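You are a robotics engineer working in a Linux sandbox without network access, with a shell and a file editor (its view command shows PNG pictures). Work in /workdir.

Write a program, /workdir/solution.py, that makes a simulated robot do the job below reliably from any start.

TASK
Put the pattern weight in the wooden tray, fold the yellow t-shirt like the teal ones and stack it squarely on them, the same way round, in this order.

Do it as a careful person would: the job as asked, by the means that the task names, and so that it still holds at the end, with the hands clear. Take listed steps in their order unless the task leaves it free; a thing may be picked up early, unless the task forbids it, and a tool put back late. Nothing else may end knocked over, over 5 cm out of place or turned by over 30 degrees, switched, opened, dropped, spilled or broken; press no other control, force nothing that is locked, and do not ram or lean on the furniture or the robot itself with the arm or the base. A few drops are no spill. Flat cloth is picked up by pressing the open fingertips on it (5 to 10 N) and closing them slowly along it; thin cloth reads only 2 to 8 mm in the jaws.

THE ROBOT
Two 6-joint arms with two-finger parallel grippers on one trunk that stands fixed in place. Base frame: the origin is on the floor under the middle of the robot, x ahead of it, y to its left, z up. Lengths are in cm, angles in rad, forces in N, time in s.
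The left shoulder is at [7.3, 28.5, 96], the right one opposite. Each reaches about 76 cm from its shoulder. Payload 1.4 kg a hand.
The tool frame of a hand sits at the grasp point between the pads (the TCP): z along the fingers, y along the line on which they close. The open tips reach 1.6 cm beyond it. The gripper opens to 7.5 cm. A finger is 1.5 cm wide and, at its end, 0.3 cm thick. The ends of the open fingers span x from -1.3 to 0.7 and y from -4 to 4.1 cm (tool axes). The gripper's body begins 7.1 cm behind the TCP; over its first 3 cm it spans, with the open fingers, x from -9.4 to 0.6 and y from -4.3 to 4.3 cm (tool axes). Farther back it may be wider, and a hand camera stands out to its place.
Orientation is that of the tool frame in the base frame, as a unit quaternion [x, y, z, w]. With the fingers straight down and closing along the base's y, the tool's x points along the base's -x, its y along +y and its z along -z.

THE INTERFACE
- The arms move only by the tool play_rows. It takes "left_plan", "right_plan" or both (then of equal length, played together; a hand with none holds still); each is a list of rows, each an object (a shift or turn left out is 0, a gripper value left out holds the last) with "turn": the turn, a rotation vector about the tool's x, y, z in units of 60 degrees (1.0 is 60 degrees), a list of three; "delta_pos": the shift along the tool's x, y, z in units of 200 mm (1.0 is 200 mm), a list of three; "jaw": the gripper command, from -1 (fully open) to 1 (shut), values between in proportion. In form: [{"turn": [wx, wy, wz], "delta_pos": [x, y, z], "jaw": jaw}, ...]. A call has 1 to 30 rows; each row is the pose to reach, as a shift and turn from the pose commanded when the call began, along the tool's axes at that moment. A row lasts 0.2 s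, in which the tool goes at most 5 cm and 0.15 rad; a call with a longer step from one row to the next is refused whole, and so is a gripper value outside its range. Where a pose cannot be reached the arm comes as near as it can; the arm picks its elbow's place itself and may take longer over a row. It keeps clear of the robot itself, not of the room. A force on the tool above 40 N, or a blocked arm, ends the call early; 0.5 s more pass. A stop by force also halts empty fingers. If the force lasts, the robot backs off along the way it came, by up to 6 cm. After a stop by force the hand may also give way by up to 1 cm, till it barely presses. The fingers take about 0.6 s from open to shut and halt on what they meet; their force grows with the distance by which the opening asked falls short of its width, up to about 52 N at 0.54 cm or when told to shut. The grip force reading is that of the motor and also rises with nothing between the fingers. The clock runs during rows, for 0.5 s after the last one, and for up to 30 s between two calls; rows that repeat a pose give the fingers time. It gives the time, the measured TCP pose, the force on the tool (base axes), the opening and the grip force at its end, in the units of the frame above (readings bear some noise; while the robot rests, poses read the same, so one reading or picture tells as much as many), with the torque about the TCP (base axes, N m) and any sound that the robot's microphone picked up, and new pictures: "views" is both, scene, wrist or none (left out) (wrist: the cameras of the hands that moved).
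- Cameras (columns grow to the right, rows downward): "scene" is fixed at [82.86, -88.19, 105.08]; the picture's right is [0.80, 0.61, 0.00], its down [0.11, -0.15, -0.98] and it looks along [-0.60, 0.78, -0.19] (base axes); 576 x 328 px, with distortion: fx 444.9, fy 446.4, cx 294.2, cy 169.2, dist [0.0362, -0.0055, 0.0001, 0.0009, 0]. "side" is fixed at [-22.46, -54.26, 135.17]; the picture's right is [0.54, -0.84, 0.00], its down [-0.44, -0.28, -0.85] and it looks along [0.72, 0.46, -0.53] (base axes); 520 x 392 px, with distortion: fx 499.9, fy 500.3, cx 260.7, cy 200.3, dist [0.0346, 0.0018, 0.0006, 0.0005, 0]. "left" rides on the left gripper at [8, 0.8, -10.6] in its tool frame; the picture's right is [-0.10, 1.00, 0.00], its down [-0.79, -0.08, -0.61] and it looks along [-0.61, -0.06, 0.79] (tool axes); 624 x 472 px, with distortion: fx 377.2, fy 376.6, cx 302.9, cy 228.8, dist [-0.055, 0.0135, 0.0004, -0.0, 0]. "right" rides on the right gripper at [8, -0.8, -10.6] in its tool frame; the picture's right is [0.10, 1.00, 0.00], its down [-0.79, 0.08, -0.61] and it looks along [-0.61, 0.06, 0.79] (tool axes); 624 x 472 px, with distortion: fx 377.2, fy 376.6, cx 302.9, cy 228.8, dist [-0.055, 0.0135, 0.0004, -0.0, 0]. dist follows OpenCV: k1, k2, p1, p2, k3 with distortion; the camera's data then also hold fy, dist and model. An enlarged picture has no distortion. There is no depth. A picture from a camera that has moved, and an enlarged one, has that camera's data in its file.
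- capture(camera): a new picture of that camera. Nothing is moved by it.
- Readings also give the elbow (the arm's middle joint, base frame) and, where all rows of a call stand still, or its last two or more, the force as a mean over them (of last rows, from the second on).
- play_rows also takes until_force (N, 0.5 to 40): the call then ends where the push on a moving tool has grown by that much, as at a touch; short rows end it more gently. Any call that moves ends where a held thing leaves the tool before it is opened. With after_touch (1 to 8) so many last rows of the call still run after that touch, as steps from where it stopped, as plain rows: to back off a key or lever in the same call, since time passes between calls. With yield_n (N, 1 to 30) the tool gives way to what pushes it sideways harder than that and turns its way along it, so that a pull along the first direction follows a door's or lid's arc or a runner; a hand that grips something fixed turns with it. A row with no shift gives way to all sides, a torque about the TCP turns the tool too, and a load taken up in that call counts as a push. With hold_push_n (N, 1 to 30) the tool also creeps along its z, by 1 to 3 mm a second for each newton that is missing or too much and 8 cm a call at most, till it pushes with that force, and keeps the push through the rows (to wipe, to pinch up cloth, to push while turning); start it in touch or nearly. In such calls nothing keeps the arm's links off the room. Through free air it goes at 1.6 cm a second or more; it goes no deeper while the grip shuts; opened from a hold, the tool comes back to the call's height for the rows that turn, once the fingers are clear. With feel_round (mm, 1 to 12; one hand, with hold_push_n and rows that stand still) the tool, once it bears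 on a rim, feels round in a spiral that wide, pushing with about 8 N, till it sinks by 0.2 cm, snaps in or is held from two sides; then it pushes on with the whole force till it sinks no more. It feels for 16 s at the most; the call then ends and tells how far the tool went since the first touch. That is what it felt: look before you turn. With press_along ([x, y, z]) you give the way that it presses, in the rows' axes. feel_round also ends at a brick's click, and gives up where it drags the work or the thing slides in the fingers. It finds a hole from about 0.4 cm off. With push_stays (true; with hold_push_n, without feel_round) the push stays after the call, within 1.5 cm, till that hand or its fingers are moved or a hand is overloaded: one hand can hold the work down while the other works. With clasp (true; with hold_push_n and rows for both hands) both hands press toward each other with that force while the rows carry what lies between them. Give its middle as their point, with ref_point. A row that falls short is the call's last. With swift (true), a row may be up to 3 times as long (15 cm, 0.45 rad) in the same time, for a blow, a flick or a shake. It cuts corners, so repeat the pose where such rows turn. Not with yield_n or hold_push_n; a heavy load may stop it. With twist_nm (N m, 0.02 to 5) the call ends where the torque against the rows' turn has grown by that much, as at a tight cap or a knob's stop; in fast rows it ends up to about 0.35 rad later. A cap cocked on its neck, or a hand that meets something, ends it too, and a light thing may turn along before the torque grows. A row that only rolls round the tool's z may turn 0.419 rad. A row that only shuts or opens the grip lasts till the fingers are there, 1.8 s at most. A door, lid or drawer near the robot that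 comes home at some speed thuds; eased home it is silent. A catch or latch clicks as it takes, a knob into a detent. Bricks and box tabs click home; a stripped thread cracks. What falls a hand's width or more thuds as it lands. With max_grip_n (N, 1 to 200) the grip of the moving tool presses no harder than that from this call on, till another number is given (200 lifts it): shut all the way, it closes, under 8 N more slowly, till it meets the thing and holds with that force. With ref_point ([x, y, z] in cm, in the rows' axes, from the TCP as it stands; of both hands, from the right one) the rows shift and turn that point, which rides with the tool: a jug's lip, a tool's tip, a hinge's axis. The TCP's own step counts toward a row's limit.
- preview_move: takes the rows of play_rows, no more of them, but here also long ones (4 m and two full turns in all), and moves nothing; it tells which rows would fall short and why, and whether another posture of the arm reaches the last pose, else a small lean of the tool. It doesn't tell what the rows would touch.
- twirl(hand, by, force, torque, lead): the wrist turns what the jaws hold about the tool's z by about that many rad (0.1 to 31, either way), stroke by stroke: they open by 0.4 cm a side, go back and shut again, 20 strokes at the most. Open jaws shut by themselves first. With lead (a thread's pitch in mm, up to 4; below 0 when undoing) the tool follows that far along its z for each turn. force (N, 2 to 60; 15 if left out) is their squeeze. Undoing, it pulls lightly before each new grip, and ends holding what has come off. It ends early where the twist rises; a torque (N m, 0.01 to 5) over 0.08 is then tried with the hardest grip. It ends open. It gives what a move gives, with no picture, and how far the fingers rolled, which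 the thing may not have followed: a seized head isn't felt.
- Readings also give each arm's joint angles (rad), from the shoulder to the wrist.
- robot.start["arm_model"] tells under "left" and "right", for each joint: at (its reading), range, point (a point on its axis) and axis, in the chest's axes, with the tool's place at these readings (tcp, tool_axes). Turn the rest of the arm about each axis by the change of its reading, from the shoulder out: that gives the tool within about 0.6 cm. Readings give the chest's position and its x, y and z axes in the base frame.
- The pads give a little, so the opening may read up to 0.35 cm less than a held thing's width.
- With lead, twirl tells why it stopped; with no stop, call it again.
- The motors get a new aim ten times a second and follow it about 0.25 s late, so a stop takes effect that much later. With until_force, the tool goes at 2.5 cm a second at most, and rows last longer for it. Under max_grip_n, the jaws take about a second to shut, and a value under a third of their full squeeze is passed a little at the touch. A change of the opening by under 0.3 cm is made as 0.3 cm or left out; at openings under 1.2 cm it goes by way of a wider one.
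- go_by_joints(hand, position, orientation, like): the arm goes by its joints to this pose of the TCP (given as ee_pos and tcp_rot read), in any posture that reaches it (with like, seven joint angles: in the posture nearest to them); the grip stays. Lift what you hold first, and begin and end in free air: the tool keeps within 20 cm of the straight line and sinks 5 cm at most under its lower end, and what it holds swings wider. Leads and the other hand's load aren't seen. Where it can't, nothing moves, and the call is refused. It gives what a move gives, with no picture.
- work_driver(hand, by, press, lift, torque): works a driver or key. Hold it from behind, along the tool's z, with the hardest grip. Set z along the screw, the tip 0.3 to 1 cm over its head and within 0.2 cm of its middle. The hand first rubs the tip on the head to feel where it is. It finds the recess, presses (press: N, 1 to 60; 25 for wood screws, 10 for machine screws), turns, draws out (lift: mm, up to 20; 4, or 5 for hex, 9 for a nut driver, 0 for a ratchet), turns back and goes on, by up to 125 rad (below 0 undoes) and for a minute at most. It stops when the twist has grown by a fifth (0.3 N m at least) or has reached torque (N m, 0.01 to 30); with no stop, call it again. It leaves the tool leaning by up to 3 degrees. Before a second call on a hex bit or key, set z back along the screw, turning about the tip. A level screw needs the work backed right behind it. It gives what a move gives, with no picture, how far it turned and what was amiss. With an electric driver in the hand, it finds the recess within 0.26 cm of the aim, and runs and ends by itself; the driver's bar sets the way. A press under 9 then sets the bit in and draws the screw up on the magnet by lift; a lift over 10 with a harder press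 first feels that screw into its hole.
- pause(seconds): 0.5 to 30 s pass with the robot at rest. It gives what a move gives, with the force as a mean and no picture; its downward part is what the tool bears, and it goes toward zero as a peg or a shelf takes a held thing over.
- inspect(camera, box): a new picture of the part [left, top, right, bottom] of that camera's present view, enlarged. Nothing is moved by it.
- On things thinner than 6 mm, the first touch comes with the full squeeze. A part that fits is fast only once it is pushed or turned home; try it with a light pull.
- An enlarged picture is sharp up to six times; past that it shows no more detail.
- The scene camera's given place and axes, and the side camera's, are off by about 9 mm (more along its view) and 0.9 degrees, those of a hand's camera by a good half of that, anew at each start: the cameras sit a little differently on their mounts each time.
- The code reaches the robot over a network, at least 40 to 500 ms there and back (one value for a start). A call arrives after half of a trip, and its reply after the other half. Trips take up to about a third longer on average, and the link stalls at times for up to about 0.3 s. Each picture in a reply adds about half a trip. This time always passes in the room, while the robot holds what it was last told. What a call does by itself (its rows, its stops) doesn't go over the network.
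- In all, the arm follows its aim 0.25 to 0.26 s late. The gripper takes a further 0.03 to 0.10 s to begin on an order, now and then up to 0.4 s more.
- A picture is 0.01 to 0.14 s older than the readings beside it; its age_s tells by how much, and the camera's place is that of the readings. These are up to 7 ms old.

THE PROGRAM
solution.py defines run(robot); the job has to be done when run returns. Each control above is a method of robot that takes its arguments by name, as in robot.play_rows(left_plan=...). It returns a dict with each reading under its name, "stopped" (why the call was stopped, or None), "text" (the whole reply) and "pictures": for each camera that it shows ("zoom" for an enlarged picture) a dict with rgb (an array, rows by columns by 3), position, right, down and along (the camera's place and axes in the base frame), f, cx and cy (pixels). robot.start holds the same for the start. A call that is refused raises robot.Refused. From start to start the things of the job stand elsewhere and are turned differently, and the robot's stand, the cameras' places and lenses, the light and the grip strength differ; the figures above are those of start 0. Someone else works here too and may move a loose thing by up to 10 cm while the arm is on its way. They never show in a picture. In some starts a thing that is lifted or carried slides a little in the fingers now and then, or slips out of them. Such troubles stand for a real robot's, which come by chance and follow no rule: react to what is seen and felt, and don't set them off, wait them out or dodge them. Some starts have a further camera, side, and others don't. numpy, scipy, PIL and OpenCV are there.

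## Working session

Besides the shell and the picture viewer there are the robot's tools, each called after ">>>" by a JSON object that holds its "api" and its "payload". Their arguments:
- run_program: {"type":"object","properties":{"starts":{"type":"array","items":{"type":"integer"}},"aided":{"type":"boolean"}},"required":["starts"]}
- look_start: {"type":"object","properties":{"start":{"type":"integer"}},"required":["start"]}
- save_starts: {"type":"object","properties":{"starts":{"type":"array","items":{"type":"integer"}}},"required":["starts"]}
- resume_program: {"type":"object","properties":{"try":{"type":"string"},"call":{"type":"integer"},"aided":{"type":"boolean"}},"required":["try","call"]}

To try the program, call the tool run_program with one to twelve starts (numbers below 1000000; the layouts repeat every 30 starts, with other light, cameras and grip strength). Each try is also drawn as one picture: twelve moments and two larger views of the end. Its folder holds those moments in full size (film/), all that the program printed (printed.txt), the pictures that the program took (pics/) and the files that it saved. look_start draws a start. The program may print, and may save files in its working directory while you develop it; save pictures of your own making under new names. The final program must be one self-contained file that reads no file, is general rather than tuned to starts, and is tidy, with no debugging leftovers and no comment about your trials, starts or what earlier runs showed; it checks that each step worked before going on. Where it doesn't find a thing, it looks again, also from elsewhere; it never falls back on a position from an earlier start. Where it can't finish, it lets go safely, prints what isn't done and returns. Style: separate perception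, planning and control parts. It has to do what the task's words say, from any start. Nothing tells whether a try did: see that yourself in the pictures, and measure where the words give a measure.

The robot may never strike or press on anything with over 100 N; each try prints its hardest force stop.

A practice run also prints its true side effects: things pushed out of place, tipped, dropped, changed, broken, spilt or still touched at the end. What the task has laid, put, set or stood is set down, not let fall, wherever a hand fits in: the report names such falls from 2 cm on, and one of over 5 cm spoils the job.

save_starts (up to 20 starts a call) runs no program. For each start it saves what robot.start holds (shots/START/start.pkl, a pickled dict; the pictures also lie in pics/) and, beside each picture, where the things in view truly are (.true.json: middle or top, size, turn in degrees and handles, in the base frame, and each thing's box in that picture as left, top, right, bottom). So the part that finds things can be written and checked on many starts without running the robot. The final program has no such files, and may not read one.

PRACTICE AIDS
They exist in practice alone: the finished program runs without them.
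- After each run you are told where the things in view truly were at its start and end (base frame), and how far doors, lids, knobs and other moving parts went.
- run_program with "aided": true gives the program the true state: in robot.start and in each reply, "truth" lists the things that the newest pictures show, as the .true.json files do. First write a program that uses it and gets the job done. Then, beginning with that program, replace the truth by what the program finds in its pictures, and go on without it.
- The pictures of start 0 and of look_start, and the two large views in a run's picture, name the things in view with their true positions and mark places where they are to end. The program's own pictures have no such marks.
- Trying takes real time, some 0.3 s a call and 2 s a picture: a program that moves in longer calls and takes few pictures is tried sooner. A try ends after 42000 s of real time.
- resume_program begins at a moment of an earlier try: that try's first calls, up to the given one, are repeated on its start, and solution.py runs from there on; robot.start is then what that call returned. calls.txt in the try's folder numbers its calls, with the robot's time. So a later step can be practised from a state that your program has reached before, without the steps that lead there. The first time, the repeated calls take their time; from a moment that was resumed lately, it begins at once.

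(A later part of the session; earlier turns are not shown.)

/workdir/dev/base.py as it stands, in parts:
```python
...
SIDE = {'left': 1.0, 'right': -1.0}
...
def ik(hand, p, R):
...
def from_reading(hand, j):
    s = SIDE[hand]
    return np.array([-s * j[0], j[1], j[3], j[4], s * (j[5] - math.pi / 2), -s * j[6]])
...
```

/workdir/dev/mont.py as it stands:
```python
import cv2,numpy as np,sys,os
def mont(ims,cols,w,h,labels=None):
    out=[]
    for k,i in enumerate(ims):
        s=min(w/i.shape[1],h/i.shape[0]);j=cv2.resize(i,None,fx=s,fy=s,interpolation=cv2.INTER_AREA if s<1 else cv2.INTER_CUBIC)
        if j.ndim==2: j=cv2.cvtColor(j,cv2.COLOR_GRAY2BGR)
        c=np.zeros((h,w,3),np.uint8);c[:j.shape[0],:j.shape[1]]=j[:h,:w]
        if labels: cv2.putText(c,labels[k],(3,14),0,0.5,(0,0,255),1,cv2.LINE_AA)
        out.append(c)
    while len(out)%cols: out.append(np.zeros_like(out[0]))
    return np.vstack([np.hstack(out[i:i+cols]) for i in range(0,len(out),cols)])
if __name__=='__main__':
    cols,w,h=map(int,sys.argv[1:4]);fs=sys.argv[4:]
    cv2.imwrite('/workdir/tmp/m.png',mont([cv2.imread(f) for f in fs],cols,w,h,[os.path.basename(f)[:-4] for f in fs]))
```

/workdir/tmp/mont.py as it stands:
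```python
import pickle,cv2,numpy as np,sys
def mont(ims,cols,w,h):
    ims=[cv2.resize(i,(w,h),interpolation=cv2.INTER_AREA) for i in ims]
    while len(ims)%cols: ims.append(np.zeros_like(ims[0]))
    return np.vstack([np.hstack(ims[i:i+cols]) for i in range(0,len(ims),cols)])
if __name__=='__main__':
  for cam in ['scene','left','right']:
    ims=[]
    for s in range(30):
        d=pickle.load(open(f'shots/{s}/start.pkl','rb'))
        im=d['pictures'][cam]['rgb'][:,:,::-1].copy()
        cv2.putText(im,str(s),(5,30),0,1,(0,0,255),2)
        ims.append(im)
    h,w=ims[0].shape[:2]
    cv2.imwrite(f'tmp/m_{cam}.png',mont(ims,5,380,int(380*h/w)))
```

```bash
cd /workdir; ls -la --time-style=full-iso runs/*/printed.txt; cat runs/*start11/printed.txt | cut -c1-200
```

```text
-rw-r--r-- 1 agent agent  7005 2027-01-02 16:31:05.498112435 +0000 runs/004_start10/printed.txt
-rw-r--r-- 1 agent agent 11454 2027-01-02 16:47:30.531314443 +0000 runs/005_start11/printed.txt
-rw-r--r-- 1 agent agent 11431 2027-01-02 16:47:30.076614057 +0000 runs/005_start14/printed.txt
-rw-r--r-- 1 agent agent 11719 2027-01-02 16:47:40.312167658 +0000 runs/005_start19/printed.txt
park t=2.7 real=1.5 left cmd [ 22.  45. 100.] meas [23.38 44.49 99.44] rot [0.05 1.13 2.76] F [5.0, -1.7, 0.7] w 7.51 g 0.0 stop None
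park t=2.7 real=1.5 right cmd [ 22. -45. 100.] meas [ 22.12 -45.11  99.93] rot [ 0.32  0.49 -1.06] F [3.0, -1.1, 1.1] w 7.51 g 0.0 stop None
pose t=6.3 real=2.5 left cmd [28.   -1.84 96.37] meas [27.17 -1.03 96.64] rot [1.3  1.72 1.82] F [-2.5, 3.9, -1.2] w 7.51 g 0.1 stop None
pose t=8.6 real=1.8 left cmd [ 31.24  13.78 104.68] meas [ 31.89  13.37 104.68] rot [-0.96 -0.36 -2.8 ] F [3.5, -1.2, 1.2] w 7.51 g 0.0 stop None
pose t=10.6 real=1.6 left cmd [46.52 -3.01 88.75] meas [45.64 -2.89 89.  ] rot [2.48 0.69 1.63] F [-4.1, 3.6, -1.9] w 7.51 g 0.1 stop None
pose t=12.3 real=1.4 left cmd [28.25 -9.2  90.03] meas [ 27.91 -10.24  88.98] rot [2.79 0.42 3.68] F [1.5, -7.6, 0.2] w 7.51 g 0.0 stop None
pose t=13.5 real=1.2 left cmd [ 27.94 -12.38  91.02] meas [ 28.05 -12.25  92.11] rot [-0.38 -1.86 -2.69] F [-1.9, 6.9, -1.5] w 7.51 g 0.1 stop None
pose t=15.8 real=1.9 left cmd [43.23 11.04 88.05] meas [42.95 11.27 87.14] rot [ 1.5   1.22 -2.78] F [4.7, -1.6, 0.0] w 7.51 g 0.1 stop None
pose t=18.9 real=2.0 left cmd [38.47  0.52 95.25] meas [38.02  0.39 95.2 ] rot [2.83 0.62 3.06] F [-3.0, 2.8, -2.0] w 7.51 g 0.0 stop None
pose t=20.1 real=1.2 left cmd [39.17  8.62 96.44] meas [38.13  9.15 96.01] rot [-1.1   3.59 -1.66] F [1.3, -1.6, 0.6] w 7.51 g 0.1 stop None
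pose t=22.3 real=1.6 left cmd [31.84 -3.32 99.66] meas [ 32.28  -3.19 100.14] rot [-1.13 -1.83 -0.38] F [-3.8, 5.1, -2.9] w 7.51 g 0.0 stop None
pose t=23.5 real=1.2 left cmd [28.92 -8.44 95.88] meas [28.13 -7.84 95.58] rot [2.43 2.13 3.02] F [2.1, -4.7, 0.3] w 7.51 g 0.1 stop None
pose t=26.7 real=2.1 left cmd [ 32.16   4.25 103.51] meas [ 32.63   4.31 102.99] rot [-0.02 -0.4   2.39] F [4.6, -3.0, 2.2] w 7.51 g 0.0 stop None
pose t=30.7 real=2.8 left cmd [48.53  7.8  91.32] meas [47.55  7.63 91.66] rot [ 1.44 -1.27 -2.51] F [-6.6, 3.2, -2.0] w 7.51 g 0.1 stop None
pose t=33.2 real=1.9 left cmd [ 37.78   3.48 102.12] meas [ 37.83   3.28 100.81] rot [2.16 1.51 3.42] F [-0.6, 0.3, -1.3] w 7.51 g 0.1 stop None
pose t=36.3 real=2.4 left cmd [40.66 10.82 93.58] meas [41.03 10.8  94.49] rot [-1.64  0.9   0.38] F [0.0, -0.6, 1.4] w 7.51 g 0.1 stop None
pose t=39.2 real=2.2 left cmd [35.38 -3.   93.55] meas [34.94 -2.96 92.76] rot [2.75 2.37 3.46] F [3.2, -4.5, 2.2] w 7.51 g 0.1 stop None
pose t=41.1 real=1.7 left cmd [37.87  9.95 88.34] meas [37.6  10.14 87.56] rot [ 0.86  1.78 -1.97] F [2.6, -3.2, 0.3] w 7.51 g 0.1 stop None
pose t=42.4 real=1.2 left cmd [36.68  7.66 95.58] meas [37.09  7.88 94.8 ] rot [-0.65  0.74 -1.27] F [0.1, -0.6, -1.9] w 7.51 g 0.0 stop None
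pose t=44.6 real=1.8 left cmd [ 30.25  -7.91 102.55] meas [ 30.01  -8.3  103.25] rot [ 3.78 -1.88  2.89] F [-3.9, 5.0, -3.4] w 7.51 g 0.0 stop None
pose t=46.5 real=1.6 left cmd [40.92 12.57 91.17] meas [40.56 13.3  90.09] rot [-1.5   2.97 -0.92] F [4.6, -0.4, -0.7] w 7.51 g 0.1 stop None
pose t=48.7 real=1.6 left cmd [ 34.52   6.61 100.76] meas [34.97  6.55 99.98] rot [-0.05 -0.44 -1.97] F [-0.4, 0.6, -1.8] w 7.51 g 0.1 stop None
pose t=50.1 real=1.2 left cmd [40.83  6.69 90.17] meas [40.73  7.34 90.93] rot [-1.02  1.88  1.6 ] F [-0.1, 0.0, 1.7] w 7.51 g 0.0 stop None
pose t=51.4 real=1.1 left cmd [41.58  9.82 99.33] meas [41.62  9.45 99.7 ] rot [ 2.4  -1.23 -1.68] F [3.1, -0.1, 3.8] w 7.51 g 0.0 stop None
pre t=53.2 real=1.0 left cmd [35.   8.5 92. ] meas [35.13  8.15 92.03] rot [ 2.   -1.99  2.6 ] F [-3.6, 3.2, -1.9] w 7.51 g 0.0 stop None
pre t=54.4 real=0.7 left cmd [35.   8.5 80. ] meas [34.46  8.59 80.98] rot [1.27 0.91 0.64] F [0.9, -0.3, 0.4] w 7.51 g 0.0 stop None
press t=55.4 real=0.6 left cmd [35.   8.5 77. ] meas [35.19  7.98 77.85] rot [ 1.34 -0.69  0.79] F [0.6, -0.3, 0.7] w 3.7 g 0.1 stop None
press t=56.4 real=0.7 left cmd [35.   8.5 76. ] meas [35.37  7.81 76.86] rot [ 1.35 -1.41  0.79] F [0.0, 0.7, 1.1] w 3.7 g 0.2 stop None
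press t=57.4 real=0.6 left cmd [35.   8.5 75. ] meas [35.42  7.76 75.98] rot [ 1.31 -1.52  0.79] F [0.5, 0.6, 1.2] w 3.7 g 0.1 stop None
press t=58.4 real=0.6 left cmd [35.   8.5 74. ] meas [35.51  7.7  75.57] rot [ 1.27 -1.63  0.79] F [-0.2, 1.0, 6.2] w 3.7 g 0.1 stop None
press t=59.4 real=0.7 left cmd [35.   8.5 73. ] meas [35.5   7.71 75.51] rot [ 1.16 -1.59  0.79] F [-2.9, 2.7, 11.0] w 3.7 g 0.0 stop None
press t=60.4 real=0.7 left cmd [35.   8.5 72. ] meas [35.48  7.68 75.41] rot [ 0.66 -1.3   0.79] F [-4.2, 2.5, 16.4] w 3.7 g 0.0 stop None
press t=61.4 real=0.6 left cmd [35.   8.5 71. ] meas [35.51  7.73 75.3 ] rot [ 0.47 -1.12  0.64] F [-3.1, 1.7, 20.7] w 3.7 g 0.1 stop None
press t=62.4 real=0.8 left cmd [35.   8.5 70. ] meas [35.52  7.68 75.23] rot [ 0.51 -0.65  0.64] F [-4.1, 2.1, 26.2] w 3.7 g 0.1 stop None
press t=63.4 real=0.6 left cmd [35.   8.5 72. ] meas [35.55  7.7  75.38] rot [ 0.51 -0.65  0.64] F [1.3, -1.5, 17.9] w 3.7 g 0.1 stop None
press t=64.3 real=0.6 left cmd [35.   8.5 74. ] meas [35.55  7.73 75.54] rot [ 0.47 -0.76  0.64] F [2.8, -3.5, 8.6] w 3.7 g 0.0 stop None
press t=65.3 real=0.6 left cmd [35.   8.5 76. ] meas [35.5   7.82 75.73] rot [ 0.51 -1.01  0.53] F [3.6, -2.9, 0.4] w 3.7 g 0.1 stop None
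press t=66.3 real=0.6 left cmd [35.   8.5 78. ] meas [35.    8.2  77.23] rot [0.51 0.07 0.64] F [3.2, -2.5, -0.8] w 3.7 g 0.1 stop None
press t=67.3 real=0.5 left cmd [35.   8.5 80. ] meas [34.45  8.63 78.79] rot [0.43 1.31 0.64] F [-0.4, 0.5, -2.0] w 3.7 g 0.0 stop None
up t=68.5 real=1.2 left cmd [35.   8.5 92. ] meas [35.49  8.06 91.02] rot [ 0.55 -1.63  0.53] F [-0.4, -0.6, -0.8] w 0.0 g 39.1 stop None
park t=71.4 real=1.5 left cmd [ 22.  45. 100.] meas [23.44 44.67 99.66] rot [-0.27  1.    4.15] F [4.5, 0.1, 1.7] w 7.51 g 0.1 stop None
pose t=74.2 real=2.4 right cmd [ 51.73 -14.24  94.25] meas [ 50.69 -15.18  93.58] rot [ 0.78 -1.92 -2.6 ] F [-5.1, -0.7, -2.0] w 7.51 g 0.1 stop None
pose t=78.1 real=3.2 right cmd [ 28.88  -6.61 100.91] meas [29.09 -6.29 99.44] rot [-0.49  2.15  2.73] F [-0.3, 0.2, -2.2] w 7.51 g 0.1 stop None
pose t=79.6 real=1.5 right cmd [ 35.49 -12.74  88.89] meas [ 35.04 -13.76  88.19] rot [3.84 4.42 1.8 ] F [3.2, 1.4, 0.0] w 7.51 g 0.1 stop None
pose t=82.0 real=2.0 right cmd [ 54.84 -25.25  94.81] meas [ 54.87 -25.66  95.35] rot [2.51 1.39 3.41] F [-5.9, 0.1, -1.3] w 7.51 g 0.0 stop None
pose t=84.5 real=2.1 right cmd [ 33.06 -25.37  88.6 ] meas [ 32.81 -25.52  87.89] rot [ 0.51  2.59 -2.01] F [1.9, -0.2, 0.1] w 7.51 g 0.1 stop None
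pose t=86.9 real=2.1 right cmd [ 33.03 -14.52  93.99] meas [ 33.1  -14.61  93.74] rot [-0.25 -0.79  1.85] F [-3.1, -2.5, -1.0] w 7.51 g 0.1 stop None
pose t=88.8 real=1.8 right cmd [ 48.17 -29.   104.14] meas [ 48.54 -29.6  104.23] rot [3.14 1.41 1.13] F [-5.2, -1.2, -2.4] w 7.51 g 0.1 stop None
pose t=92.2 real=2.7 right cmd [41.37 -9.29 88.8 ] meas [41.7  -9.57 89.73] rot [-1.15  0.32 -2.66] F [1.0, 0.4, 0.8] w 7.51 g 0.1 stop None
pose t=93.4 real=1.3 right cmd [ 32.31 -10.32  98.45] meas [ 33.74 -10.11  98.37] rot [-0.68 -2.1   2.87] F [2.8, 0.8, 2.1] w 7.51 g 0.0 stop None
pose t=96.3 real=2.3 right cmd [ 43.02 -25.77  96.95] meas [ 42.99 -26.08  96.52] rot [0.43 2.51 3.97] F [4.2, 0.2, 2.1] w 7.51 g 0.0 stop None
pose t=99.9 real=2.9 right cmd [29.78 -5.5  97.54] meas [30.54 -5.24 97.21] rot [-0.31  0.66 -2.63] F [3.5, 2.0, 0.6] w 7.51 g 0.0 stop None
pose t=103.2 real=2.6 right cmd [ 36.09 -15.07  94.69] meas [ 36.1  -14.88  94.65] rot [ 0.97 -0.67  3.7 ] F [-4.7, -1.3, -1.7] w 7.51 g 0.2 stop None
pose t=104.8 real=1.6 right cmd [33.79  2.98 95.44] meas [33.91  2.78 95.45] rot [-2.55  0.6  -2.61] F [-4.2, -3.4, -2.5] w 7.51 g 0.0 stop None
pose t=107.1 real=1.9 right cmd [ 54.49 -27.2   95.63] meas [ 53.8  -28.1   95.92] rot [1.34 2.94 5.09] F [-7.4, -1.2, -2.8] w 7.51 g 0.1 stop None
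pose t=109.3 real=1.9 right cmd [30.98 -7.54 90.89] meas [30.89 -8.01 90.36] rot [-2.33  1.89 -1.61] F [2.0, 2.7, 0.2] w 7.51 g 0.1 stop None
pose t=113.2 real=3.0 right cmd [ 35.47 -22.01  88.25] meas [ 36.43 -22.51  88.41] rot [-0.15 -3.24 -2.47] F [0.3, 0.0, 1.2] w 7.51 g 0.2 stop None
pose t=117.1 real=3.0 right cmd [ 38.86 -11.14  93.47] meas [ 38.96 -11.19  93.8 ] rot [ 0.56 -1.23  2.05] F [-5.7, -2.3, -1.8] w 7.51 g 0.0 stop None
pose t=118.8 real=1.6 right cmd [ 31.68 -24.89 101.2 ] meas [ 31.61 -24.98 101.12] rot [-0.46  1.74  2.07] F [1.5, 0.6, 1.2] w 7.51 g 0.0 stop None
pose t=120.8 real=1.7 right cmd [ 46.   -22.57  97.96] meas [ 45.24 -23.06  97.64] rot [-1.66  1.35 -2.21] F [-4.2, -1.2, -1.3] w 7.51 g 0.0 stop None
pose t=123.9 real=2.4 right cmd [29.89 -6.83 95.43] meas [30.39 -6.41 94.51] rot [ 0.57  1.24 -2.82] F [2.5, 3.1, 1.3] w 7.51 g 0.0 stop None
pose t=125.2 real=1.2 right cmd [ 37.57 -14.39  94.73] meas [ 37.73 -15.2   94.41] rot [ 0.89 -2.69  4.62] F [-3.4, -3.4, -2.0] w 7.51 g 0.1 stop None
pose t=129.8 real=3.3 right cmd [ 50.36 -17.34 100.7 ] meas [ 50.53 -17.76 100.94] rot [0.91 1.77 3.37] F [-6.2, -1.2, -3.3] w 7.51 g 0.0 stop None
pre t=132.9 real=2.0 right cmd [ 35.  -22.5  92. ] meas [ 35.04 -22.33  91.49] rot [-0.8   1.75 -2.75] F [4.2, 0.8, 1.1] w 7.51 g 0.0 stop None
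pre t=134.1 real=0.8 right cmd [ 35.  -22.5  80. ] meas [ 34.29 -22.47  80.61] rot [-0.23  1.82 -0.09] F [0.4, 0.5, 0.2] w 7.51 g 0.0 stop None
press t=135.1 real=0.7 right cmd [ 35.  -22.5  77. ] meas [ 35.2  -22.32  77.63] rot [-0.24  0.08  0.14] F [0.6, 0.9, 1.8] w 3.7 g 0.1 stop None
press t=136.1 real=0.7 right cmd [ 35.  -22.5  76. ] meas [ 35.61 -22.32  76.54] rot [-0.13 -0.82  0.14] F [-0.6, 0.5, 2.1] w 3.7 g 0.0 stop None
press t=137.1 real=0.7 right cmd [ 35.  -22.5  75. ] meas [ 35.69 -22.29  75.67] rot [-0.11 -0.94  0.14] F [-0.4, 1.0, 2.8] w 3.7 g 0.0 stop None
press t=138.1 real=0.8 right cmd [ 35.  -22.5  74. ] meas [ 35.83 -22.33  75.56] rot [-0.1  -1.05  0.25] F [-1.9, 0.4, 10.3] w 3.7 g 0.0 stop None
press t=139.1 real=0.7 right cmd [ 35.  -22.5  73. ] meas [ 35.82 -22.33  75.49] rot [-0.1  -1.05  0.36] F [-4.1, 0.6, 17.9] w 3.67 g 0.1 stop None
press t=140.1 real=0.6 right cmd [ 35.  -22.5  72. ] meas [ 35.83 -22.31  75.43] rot [-0.03 -0.7   0.25] F [-2.5, 0.8, 24.2] w 3.67 g 0.1 stop None
press t=141.1 real=0.7 right cmd [ 35.  -22.5  71. ] meas [ 35.82 -22.31  75.32] rot [-0.   -0.    0.25] F [-4.4, 1.6, 30.9] w 3.67 g 0.1 stop None
press t=142.1 real=0.7 right cmd [ 35.  -22.5  70. ] meas [ 35.65 -22.39  75.  ] rot [0.01 0.81 0.25] F [-4.0, 0.5, 35.5] w 3.67 g 0.0 stop None
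press t=143.0 real=0.7 right cmd [ 35.  -22.5  72. ] meas [ 35.85 -22.32  75.41] rot [-0.03  0.23  0.36] F [1.1, 2.2, 24.9] w 3.67 g 0.0 stop None
press t=144.0 real=0.7 right cmd [ 35.  -22.5  74. ] meas [ 35.88 -22.3   75.53] rot [ 0.03 -0.23  0.36] F [2.8, 1.9, 12.1] w 3.67 g 0.1 stop None
press t=145.0 real=0.7 right cmd [ 35.  -22.5  76. ] meas [ 35.81 -22.32  75.68] rot [-0.07 -0.36  0.36] F [4.1, 1.8, -0.4] w 3.7 g 0.0 stop None
press t=146.0 real=0.8 right cmd [ 35.  -22.5  78. ] meas [ 35.24 -22.48  77.22] rot [-0.04  0.34  0.36] F [1.2, 0.4, -1.9] w 3.7 g 0.0 stop None
press t=147.0 real=0.7 right cmd [ 35.  -22.5  80. ] meas [ 34.8  -22.62  78.99] rot [-0.03  1.15  0.36] F [0.6, -0.1, -1.9] w 3.7 g 0.1 stop None
up t=148.2 real=1.3 right cmd [ 35.  -22.5  92. ] meas [ 35.6  -22.42  90.69] rot [ 0.02 -1.04  0.25] F [0.0, 0.0, -0.6] w 0.0 g 39.2 stop None
park t=150.4 real=1.4 right cmd [ 22. -45. 100.] meas [ 22.2  -45.34 100.01] rot [ 0.68 -0.76 -0.08] F [2.3, -2.4, 1.2] w 7.48 g 0.0 stop None
```

```bash
cd /workdir/dev; cat > a1.py <<'E'
from base import *
import glob
import sys
for run in sorted(glob.glob('../runs/005*')):
    L=pickle.load(open(run+'/log.pkl','rb'))
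    for h in SIDE:
        prev=None;D=[];E=[];Q=[]
        for tag,r in L:
            if 'cmd' not in r: prev=None;continue
            q=ik(h,*r['cmd'][h]);qm=from_reading(h,r[h+'_joint angles'])
            if prev is not None and tag=='pose' and np.abs(q-prev).max()>1e-3:
                D.append(q-prev);E.append(qm-q);Q.append(q)
            prev=q
        D=np.array(D);E=np.degrees(np.array(E))
        print(run[-7:],h)
        for j in range(6):
            m=np.abs(D[:,j])>0.06
            X=np.stack([np.ones(m.sum()),np.sign(D[m,j])],1);c=np.linalg.lstsq(X,E[m,j],rcond=None)[0]
            print('   j',j,'bias,fric',c,'res %.2f'%np.std(E[m,j]-X@c),end=';' if j%2==0 else '\n')
print(np.hstack([np.degrees(D),E]))
E
python3 a1.py
```

```text
start11 left
   j 0 bias,fric [ 0.14 -0.16] res 0.26;   j 1 bias,fric [-0.16 -1.37] res 0.65
   j 2 bias,fric [ 0.43 -1.18] res 0.86;   j 3 bias,fric [-0.  -1.8] res 1.02
   j 4 bias,fric [-0.94 -1.77] res 0.42;   j 5 bias,fric [ 0.77 -2.37] res 0.82
start11 right
   j 0 bias,fric [-0.3  -0.46] res 0.22;   j 1 bias,fric [ 0.55 -1.21] res 0.46
   j 2 bias,fric [-0.2  -1.08] res 0.56;   j 3 bias,fric [ 0.14 -1.43] res 0.87
   j 4 bias,fric [-0.61 -1.85] res 0.58;   j 5 bias,fric [ 0.09 -2.91] res 1.04
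start14 left
   j 0 bias,fric [ 0.04 -0.27] res 0.18;   j 1 bias,fric [-0.07 -1.36] res 0.30
   j 2 bias,fric [ 0.34 -1.22] res 0.35;   j 3 bias,fric [-0.25 -1.88] res 1.21
   j 4 bias,fric [-0.42 -1.53] res 0.55;   j 5 bias,fric [ 0.18 -2.33] res 0.89
start14 right
   j 0 bias,fric [-0.37 -0.37] res 0.12;   j 1 bias,fric [ 0.9  -1.27] res 0.27
   j 2 bias,fric [-0.21 -0.99] res 0.31;   j 3 bias,fric [-0.19 -1.62] res 0.66
   j 4 bias,fric [-0.45 -1.38] res 0.48;   j 5 bias,fric [-0.03 -2.56] res 0.85
start19 left
   j 0 bias,fric [-0.27 -0.29] res 0.14;   j 1 bias,fric [-0.06 -1.24] res 0.32
   j 2 bias,fric [ 0.13 -1.06] res 0.47;   j 3 bias,fric [-0.1  -1.83] res 1.06
   j 4 bias,fric [ 0.23 -1.81] res 0.49;   j 5 bias,fric [ 0.48 -2.84] res 0.69
start19 right
   j 0 bias,fric [-0.27 -0.27] res 0.10;   j 1 bias,fric [ 0.5  -1.13] res 0.25
   j 2 bias,fric [-0.09 -0.96] res 0.23;   j 3 bias,fric [-0.06 -0.97] res 0.38
   j 4 bias,fric [-0.49 -1.54] res 0.58;   j 5 bias,fric [-0.01 -2.56] res 0.69
[[  24.72  -23.5    23.82  -12.44  -24.88  176.73   -0.66    1.63   -0.77    0.57    0.75   -3.19]
 [ -26.58   25.52  -18.33   15.1    24.75 -163.      0.03   -0.69    0.65   -0.84   -1.89    3.56]
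 [  25.21  -21.9    -6.4     9.16  -41.36  147.14   -0.49    1.5     0.81   -0.88    1.2    -3.15]
 [ -16.11    4.77    8.7   -14.59   23.06 -134.63    0.1    -0.57   -0.96    0.64   -1.69    3.24]
 [   9.22   27.21  -40.33    9.43  -11.82   32.56   -0.41   -0.97    1.44   -1.74    1.36   -2.78]
 [   8.66  -14.83   20.07   -5.9     2.29  -66.52   -0.59    1.94   -1.1     0.78   -1.05    2.55]
 [  -1.34   18.35  -12.59    6.11    2.25  181.96   -0.05   -0.6     0.6    -0.4    -1.12   -2.83]
 [   3.63  -29.02   19.49    5.61   -6.25  -48.04   -0.59    1.6    -1.3    -0.85    0.66    2.53]
 [  14.06    7.62   -9.08   -5.87  -19.28   64.89   -0.6    -0.51    0.96    0.66    0.8    -1.06]
 [ -26.85    8.39    5.89   -5.59   39.02 -173.47    0.06   -0.77   -1.15    0.64   -1.89    3.16]
 [  -6.93   -1.8     5.48  -14.14  -11.86  188.4     0.17    0.8    -1.13    0.74    0.34   -2.64]
 [  20.37  -35.39   26.47    4.5   -26.02  -53.5    -0.49    1.41   -0.96   -0.95    1.22    2.1 ]
 [  -1.48   17.07    5.65  -21.04   15.92  -41.57   -0.04   -0.48   -0.93    1.7    -1.64    2.54]
 [ -33.56   -5.69  -12.89   33.8    14.65  -20.45   -0.17    1.14    1.19   -1.27   -1.39    0.82]
 [  24.15   -7.04    8.68   -3.94  -12.79   66.31   -0.54    1.65   -1.02    0.66    1.02   -3.5 ]
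 [   7.1    19.03  -18.23   -1.59    2.49  -74.6    -0.6    -0.2     0.54    0.53   -1.07    2.8 ]
 [ -31.06    5.8    -6.18   -8.41   29.18  -28.57   -0.25   -0.78    0.82    1.03   -3.78    2.49]
 [   6.03   12.19  -21.64    8.64  -16.9   -21.66   -0.49   -0.93    1.14   -1.47    1.67    2.21]
 [  47.73  -24.14   45.99  -21.88  -27.27   45.08   -0.61    2.18   -1.36    1.62    1.89   -2.25]
 [ -49.92    4.31    6.38    5.16   31.47   67.78    0.09   -0.41   -0.86   -0.84   -1.97   -1.73]
 [  29.13   17.66  -44.72   29.61   -6.47  -98.99   -0.45   -0.72    0.65   -1.06    0.61    2.55]]
```

```bash
cd /workdir/runs/005_start11/pics; python3 ../../../dev/mont.py 6 312 236 $(ls *left.png *right.png | sed -n '3,50p')
```

```text
(no output)
```

View /workdir/tmp/m.png

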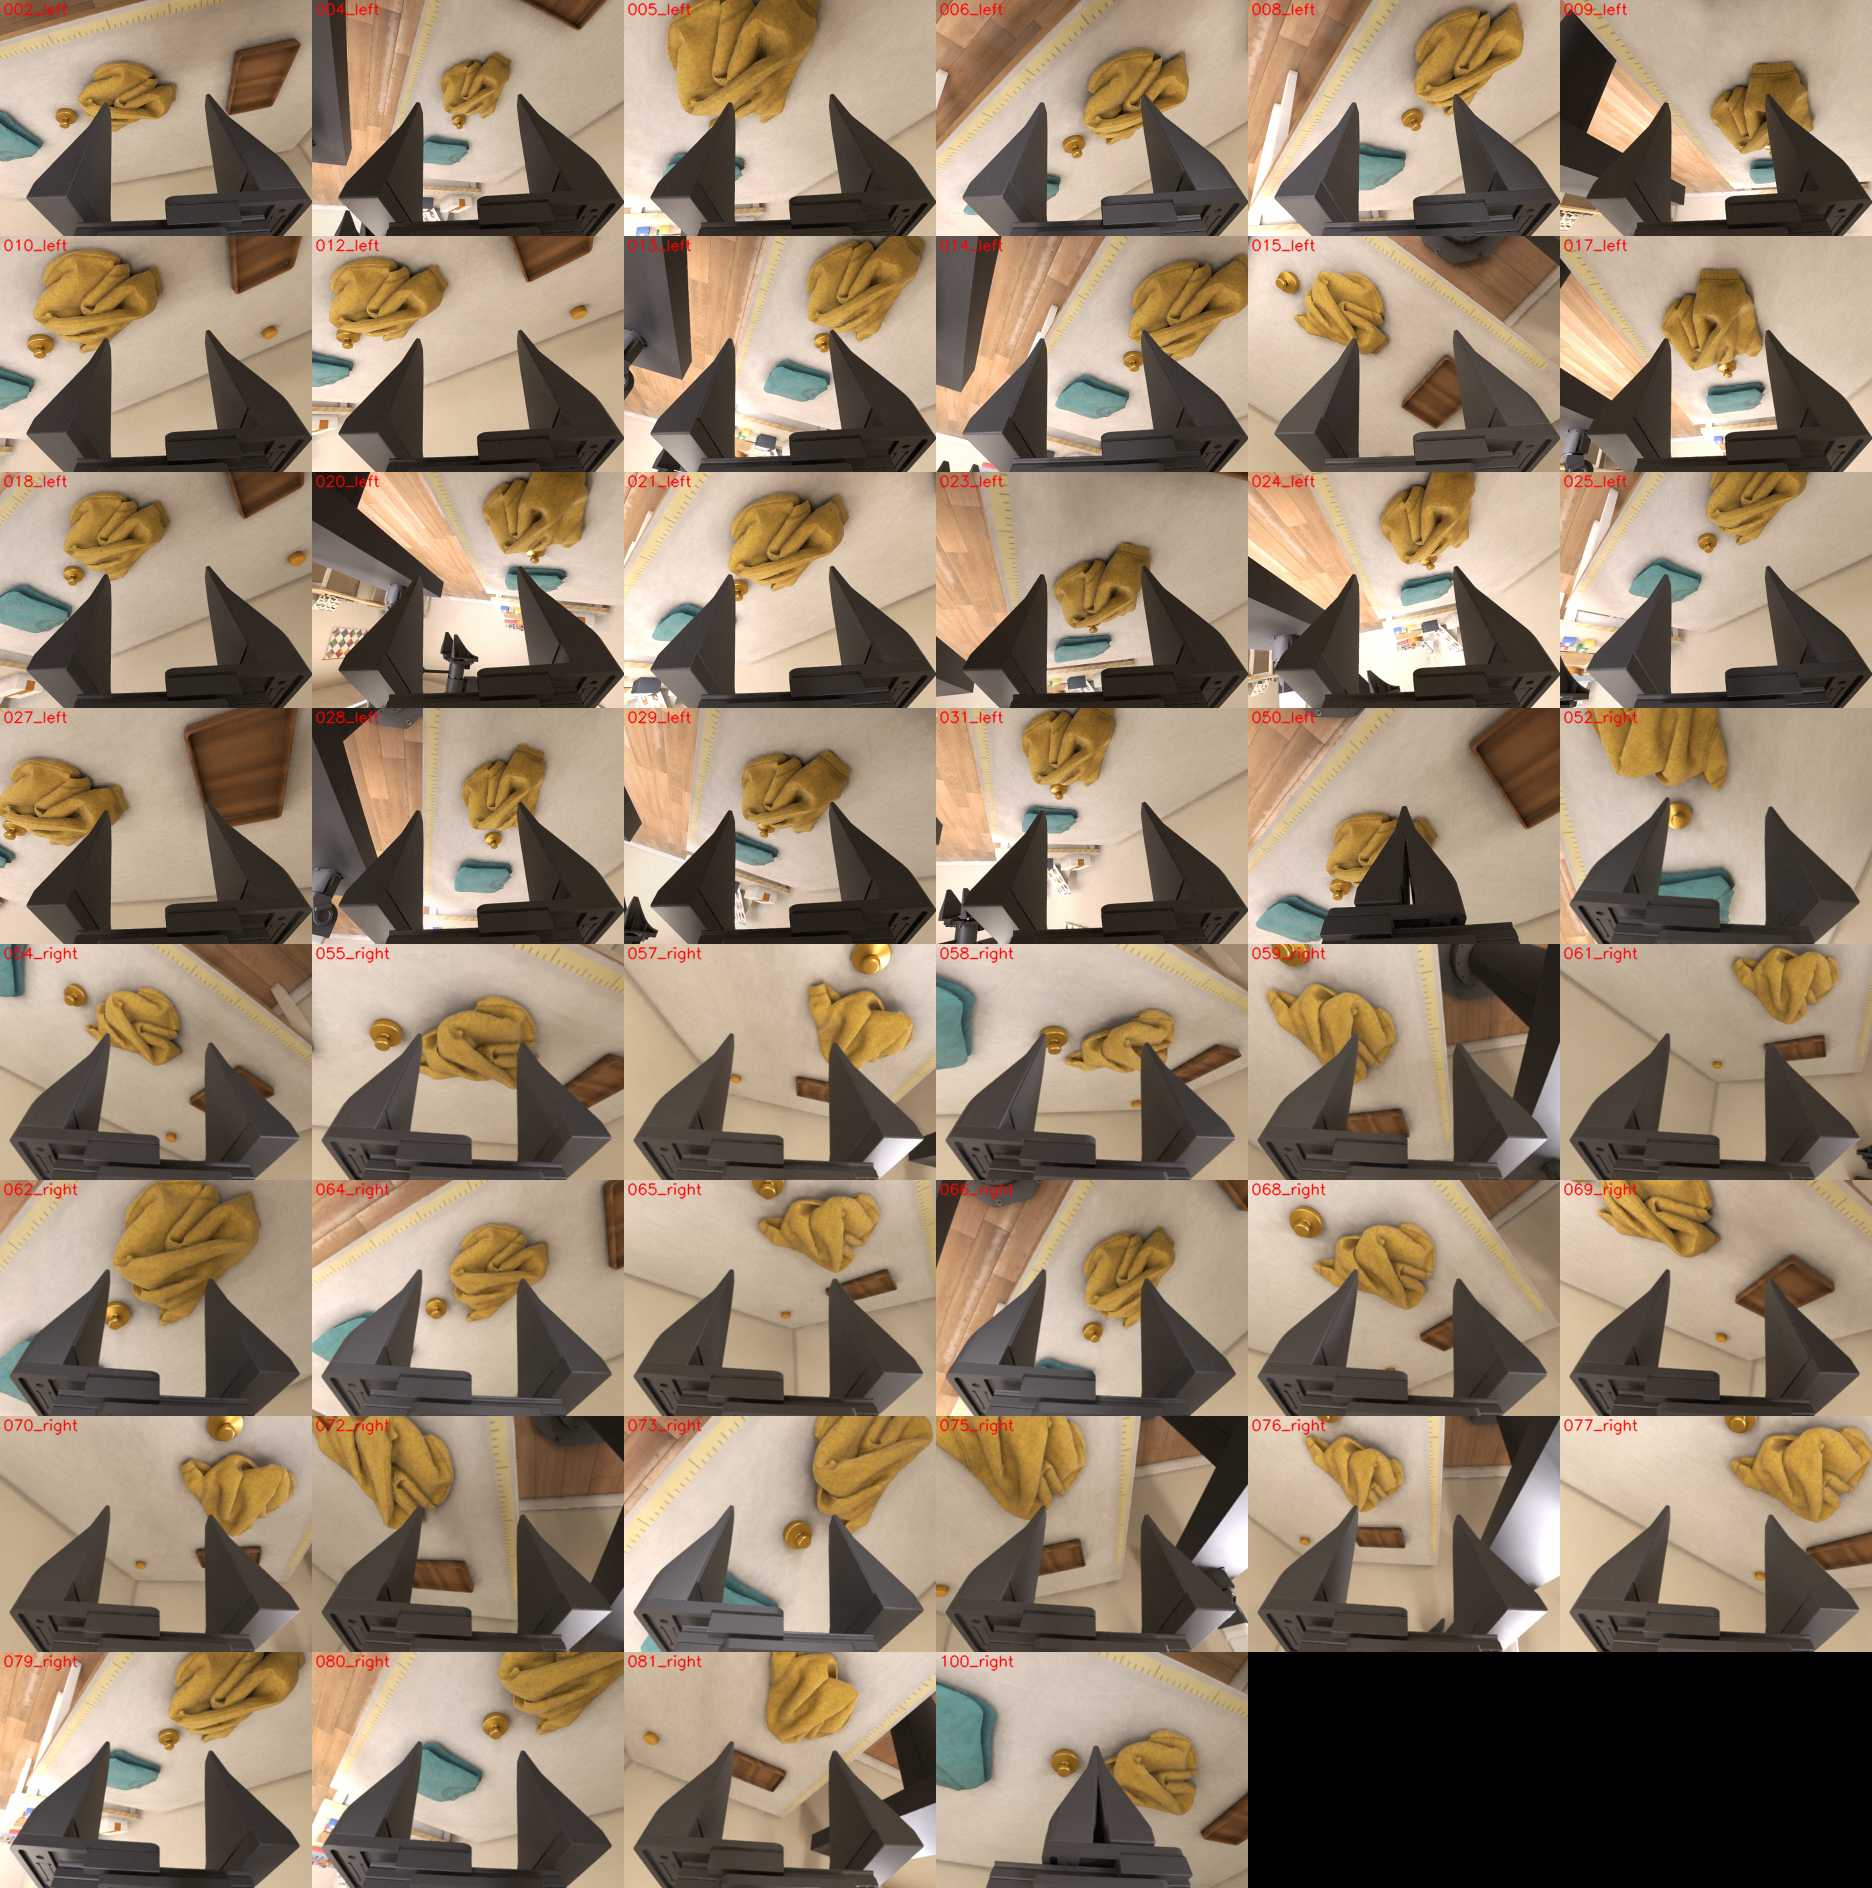

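```bash
cd /workdir/dev; cat > ba0.py <<'E'
from base import *
import sys,itertools
from scipy.optimize import least_squares
from scipy.sparse import lil_matrix
def undist(pic,uv):
    K=np.array([[pic['f'],0,pic['cx']],[0,pic.get('fy',pic['f']),pic['cy']],[0,0,1]])
    return cv2.undistortPoints(np.asarray(uv,float).reshape(-1,1,2),K,np.asarray(pic.get('dist',np.zeros(5)),float)).reshape(-1,2)
def load(run):
    L=pickle.load(open(run+'/log.pkl','rb'));V=[];prev={}
    for tag,r in L:
        if tag=='pose':
            (h,pic),=r['pictures'].items()
            C=np.stack([pic['right'],pic['down'],pic['along']],1);U,_,W=np.linalg.svd(C)
            q=from_reading(h,r[h+'_joint angles'])
            V.append(dict(h=h,pic=pic,C=U@W,c=np.array(pic['position']),p=np.array(r[h+'_ee_pos']),R=Rot.from_quat(r[h+'_tcp_rot']).as_matrix(),q=q,dq=q-prev[h],truth=r['truth']))
        for h in SIDE: prev[h]=from_reading(h,r[h+'_joint angles'])
    return V,L
def feats(V):
    sift=cv2.SIFT_create(nfeatures=2500,contrastThreshold=0.012)
    for h in SIDE:
        g=np.median([v['pic']['rgb'].max(2) for v in V if v['h']==h],0)
        m=(g<95).astype(np.uint8);m=cv2.dilate(m,np.ones((15,15)))
        for v in V:
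            if v['h']!=h: continue
            im=cv2.cvtColor(v['pic']['rgb'],cv2.COLOR_RGB2GRAY)
            k,d=sift.detectAndCompute(im,(1-m)*255)
            v['uv']=np.array([x.pt for x in k]);v['n']=undist(v['pic'],v['uv']);v['d']=np.sqrt(d/d.sum(1,keepdims=True))
def tracks(V):
    bf=cv2.BFMatcher();M=[]
    for i,j in itertools.combinations(range(len(V)),2):
        a,b=V[i],V[j]
        m=[x for x,y in bf.knnMatch(a['d'],b['d'],k=2) if x.distance<0.75*y.distance]
        if len(m)<12: continue
        ia=np.array([x.queryIdx for x in m]);ib=np.array([x.trainIdx for x in m])
        # prior gate
        ra=np.c_[a['n'][ia],np.ones(len(m))]@a['C'].T;rb=np.c_[b['n'][ib],np.ones(len(m))]@b['C'].T
        Pa=a['c']+ra*((75-a['c'][2])/ra[:,2])[:,None];Pb=b['c']+rb*((75-b['c'][2])/rb[:,2])[:,None]
        ok=(np.linalg.norm(Pa-Pb,axis=1)<14)&(ra[:,2]<-0.2)&(rb[:,2]<-0.2)
        if ok.sum()<12: continue
        ia,ib=ia[ok],ib[ok]
        E,inl=cv2.findEssentialMat(a['n'][ia],b['n'][ib],np.eye(3),cv2.RANSAC,0.999,1.0/377)
        if inl is None or inl.sum()<10: continue
        inl=inl.ravel()>0
        M.append((i,j,a['n'][ia[inl]],b['n'][ib[inl]]))
    return M
if __name__=='__main__':
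  for s in (11,14,19):
    V,L=load(f'../runs/005_start{s}');feats(V);M=tracks(V)
    cnt=np.zeros(len(V),int)
    for i,j,a,b in M: cnt[i]+=len(a);cnt[j]+=len(a)
    print(s,len(M),cnt)
    for v in V: v.pop('d')
    pickle.dump((V,M),open(f'../tmp/ba{s}.pkl','wb'))
E
time python3 ba0.py
cat > ba1.py <<'E'
from base import *
from scipy.optimize import least_squares
from scipy.sparse import lil_matrix
import sys
for s in (11,14,19):
    V,M=pickle.load(open(f'../tmp/ba{s}.pkl','rb'))
    rng=np.random.default_rng(0)
    I=[];J=[];A=[];B=[]
    for i,j,a,b in M:
        k=rng.permutation(len(a))[:25]
        I+=[i]*len(k);J+=[j]*len(k);A.append(a[k]);B.append(b[k])
    I=np.array(I);J=np.array(J);A=np.vstack(A);B=np.vstack(B);A=np.c_[A,np.ones(len(A))];B=np.c_[B,np.ones(len(B))]
    n=len(V);P=np.array([v['p'] for v in V]);R=np.array([v['R'] for v in V]);C=np.array([v['C'] for v in V]);c=np.array([v['c'] for v in V])
    def poses(x):
        x=x.reshape(n,6);D=R@Rot.from_rotvec(x[:,:3]).as_matrix()@R.transpose(0,2,1)
        return D@C,P+x[:,3:]+np.einsum('nij,nj->ni',D,c-P)
    def res(x):
        Cc,cc=poses(x)
        a=np.einsum('nij,nj->ni',Cc[I],A);b=np.einsum('nij,nj->ni',Cc[J],B);t=cc[J]-cc[I]
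        na=np.cross(t,a);nb=np.cross(t,b)
        e=(na*b).sum(1)/np.sqrt((na*na).sum(1)+(nb*nb).sum(1))*377
        x=x.reshape(n,6)
        return np.r_[e,(x[:,:3]/0.1).ravel(),(x[:,3:]/1.0).ravel()]
    S=lil_matrix((len(I)+6*n,6*n),dtype=int)
    for k in range(6): S[np.arange(len(I)),I*6+k]=1;S[np.arange(len(I)),J*6+k]=1
    for i in range(n):
        for k in range(3): S[len(I)+3*i+k,6*i+k]=1;S[len(I)+3*n+3*i+k,6*i+3+k]=1
    x=np.zeros(6*n)
    for it in range(40):
        from scipy.optimize._numdiff import approx_derivative,group_columns
        r=res(x);Jm=approx_derivative(res,x,method='2-point',sparsity=S).toarray()
        sc=max(0.5,20*0.7**it);w=np.ones(len(r));w[:len(I)]=1/(1+(r[:len(I)]/sc)**2)/max(sc,0.7)**2
        x-=np.linalg.solve(Jm.T@(Jm*w[:,None]),Jm.T@(w*r))
    print(s,'med res',np.median(np.abs(res(x)[:len(I)])))
    X=x.reshape(n,6)
    cnt=np.bincount(np.r_[I,J],minlength=n)
    if s==11:
      for k,(v,xx) in enumerate(zip(V,X)): print(v['h'][0],cnt[k],np.degrees(xx[:3]),v['R'].T@xx[3:],np.sign(v['dq']).astype(int),v['q'][3:])
    pickle.dump((X,cnt),open(f'../tmp/bax{s}.pkl','wb'))
E
time python3 ba1.py
```

```text
11 459 [ 859  727  614  562  888  283 1050  814 1109 1333  830  309 1077  499  963  573  889  672  722  982  950  897  225  698  290  281   64  600  296  615  764
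  367  994  555  759  322  560  447  320  451  447  931  363  255]
14 508 [ 872  700  466  895  205 1381  915 1189 1432 1096  929 1061  316 1272  535  675  629  146  692 1317 1230  873  332  893  864  327  823  437  932  405  600
  275  130  715  350  765 1197  337 1391  728 1018  907 1253 1287]
19 430 [ 467  834  684  472  684  599 1130  653  598 1077 1417 1454 1104  663  691 1525  852 1313  590  924  629  952  439 1250  307 1044  374  445  447  985  968
 1391  480  359  673  576  312  912  546  432  476  696  551  261]
11 med res 0.2563213773146771
l 620 [-3.37  2.24  2.14] [-0.6   0.93  0.26] [-1  1 -1 -1  1 -1] [ 1.18  0.24 -0.88]
l 517 [0.06 3.34 0.65] [ 0.4  -0.37  0.52] [ 1 -1  1  1 -1  1] [ 1.28 -0.08  0.47]
l 474 [-0.2   3.28  1.39] [ 0.81  0.35 -0.29] [-1  1 -1 -1  1 -1] [0.93 0.08 0.24]
l 438 [ 1.23 10.46  4.84] [-1.72  2.62 -0.65] [-1  1 -1  1  1 -1] [ 1.25  0.34 -0.57]
l 551 [-2.84  2.87  1.46] [0.75 1.65 0.61] [-1  0 -1  1 -1  1] [ 1.27  0.29 -0.34]
l 197 [ 0.2   3.08 -1.16] [ 0.06 -0.93 -0.61] [ 1 -1  1 -1 -1  1] [ 0.94 -0.36  1.32]
l 584 [-2.27  2.28  2.52] [0.3  0.61 0.33] [-1  1 -1  1  1 -1] [ 1.1   0.34 -0.46]
l 510 [-1.27  3.38  1.54] [0.48 0.02 0.46] [ 1 -1  1 -1 -1  1] [ 0.64  0.23 -0.13]
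l 624 [-1.03  3.63  0.01] [0.95 0.44 0.02] [-1  1 -1  1 -1  1] [ 1.38 -0.24  0.28]
l 648 [-1.47  4.09  1.28] [1.04 1.07 0.09] [-1  1  1 -1  1 -1] [ 1.18 -0.09 -0.08]
l 622 [-2.86 -0.27  0.61] [0.04 0.05 0.39] [ 1 -1  1  1 -1 -1] [ 1.36 -0.29 -1.21]
l 222 [ 2.5   2.25 -0.22] [ 0.01 -0.68 -0.15] [ 1  1 -1 -1  1  1] [ 1.06 -0.26  1.1 ]
l 596 [-1.5   2.94  1.93] [0.56 0.28 0.41] [-1 -1 -1  1  1 -1] [ 1.26  0.16 -0.21]
l 281 [ 1.99  1.75 -0.78] [-0.31 -0.3  -0.  ] [ 1  1  1  1 -1  1] [ 1.32 -0.7   1.38]
l 561 [-1.52  3.37  2.52] [0.7  0.77 0.37] [-1 -1  1 -1  1 -1] [ 0.85  0.19 -0.21]
l 333 [1.07 3.02 0.48] [ 0.48 -0.04  0.2 ] [ 1 -1  1 -1 -1  1] [ 0.48 -0.13  0.67]
l 489 [1.62 2.89 0.06] [ 0.67 -0.28  0.49] [ 1 -1 -1  1 -1  1] [ 0.61 -0.35  0.91]
l 488 [-1.89  2.83  2.53] [0.9  0.91 0.64] [-1  1 -1  1  1 -1] [ 1.27  0.2  -0.31]
l 476 [-1.36  3.01  0.72] [ 0.17 -0.36 -0.05] [ 1 -1  1 -1 -1  1] [ 0.81 -0.07 -0.14]
l 582 [ 0.26  3.36 -0.16] [ 0.59 -0.01  0.12] [-1  1 -1  1 -1  1] [ 1.32 -0.1   0.62]
l 494 [0.19 3.63 0.23] [ 0.33 -0.38 -0.36] [ 1  1  1 -1 -1 -1] [ 0.87 -0.43  0.47]
l 474 [1.09 3.08 0.02] [ 0.49 -0.54  0.5 ] [-1 -1  1 -1  1  1] [ 0.8  -0.28  0.58]
r 218 [ 0.42  1.16 -0.1 ] [-0.42 -1.11 -0.78] [ 1  1 -1 -1  1  1] [0.93 0.18 1.81]
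r 521 [0.64 0.6  1.08] [ 0.25 -1.07  0.39] [ 1 -1 -1  1 -1 -1] [ 1.4  -0.26  0.42]
r 254 [ 0.72 -0.02  0.91] [ 0.06 -1.01 -0.25] [-1 -1  1 -1  1 -1] [ 0.71 -0.01  0.24]
r 169 [ 0.98 -0.73  1.16] [-0.31 -0.   -0.7 ] [-1  1 -1  1  1 -1] [ 1.01  0.28 -1.29]
r 64 [-0.73  3.54 -1.33] [-1.62 -0.54 -0.74] [-1 -1  1 -1  1  1] [ 0.56  0.29 -0.26]
r 416 [ 0.27 -0.4   1.04] [ 0.12 -0.72 -0.05] [ 1  1 -1  1 -1 -1] [ 1.14 -0.02 -0.66]
r 209 [ 0.26 -1.04  0.84] [ 0.01  0.08 -0.3 ] [-1  1 -1  1  1 -1] [ 1.28  0.33 -0.96]
r 512 [-0.33  0.52  0.38] [-0.29 -1.08 -0.61] [ 1  1  1 -1 -1  1] [1.11 0.12 1.16]
r 578 [-0.19  0.24  1.08] [-0.3  -1.03 -0.07] [ 1 -1  1  1  1 -1] [1.3  0.13 1.01]
r 251 [-0.15 -0.86  1.  ] [-0.09 -0.01 -0.06] [-1 -1  1 -1  1 -1] [ 0.91  0.33 -0.68]
r 590 [ 0.26  0.29 -0.2 ] [-0.63 -0.92  0.02] [ 1 -1  1  1 -1  1] [1.   0.11 1.7 ]
r 393 [ 0.27 -0.5   1.3 ] [ 0.21 -0.52 -0.15] [-1  1 -1  1 -1 -1] [ 1.1   0.1  -0.23]
r 525 [ 0.24  0.85 -0.37] [ 0.31 -1.74  0.32] [ 1  1 -1  1 -1  1] [ 1.19 -0.35  0.5 ]
r 183 [ 0.33 -0.7   1.89] [-0.11  0.15 -0.52] [-1  1 -1 -1  1 -1] [ 1.16  0.27 -1.09]
r 439 [ 0.09  0.5  -0.16] [ 0.4  -1.04  0.18] [ 1 -1  1 -1 -1  1] [ 0.78 -0.12 -0.42]
r 371 [-1.18  0.4   0.14] [ 0.15 -0.24 -0.37] [-1  1  1  1  1  1] [0.82 0.36 0.77]
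r 283 [ 0.73 -0.61  0.99] [ 0.18 -0.56 -0.38] [ 1  1 -1  1 -1 -1] [ 1.32  0.3  -0.9 ]
r 348 [ 0.62 -0.79  0.67] [-0.34 -0.18  0.26] [-1 -1  1 -1  1 -1] [ 1.24  0.3  -1.17]
r 303 [-0.7  -0.4  -0.06] [ 0.36 -0.48 -0.4 ] [ 1  1 -1 -1 -1  1] [ 0.89 -0.08 -0.39]
r 593 [0.86 0.27 0.46] [-0.62 -0.96  0.49] [ 1  0  1  1 -1  1] [ 1.26 -0.45  1.85]
r 300 [0.13 0.39 1.8 ] [-0.22 -1.03 -0.11] [-1  1 -1  1  1 -1] [ 1.26 -0.28  1.39]
r 199 [ 1.01 -0.32  0.85] [-0.36  0.13 -0.35] [-1  1 -1  1  1 -1] [ 1.4   0.24 -1.57]
14 med res 0.1954604230299507
19 med res 0.16931344826739
real	0m26.044s
user	0m37.246s
sys	0m1.472s

real	0m23.138s
user	0m36.916s
sys	0m0.183s
```

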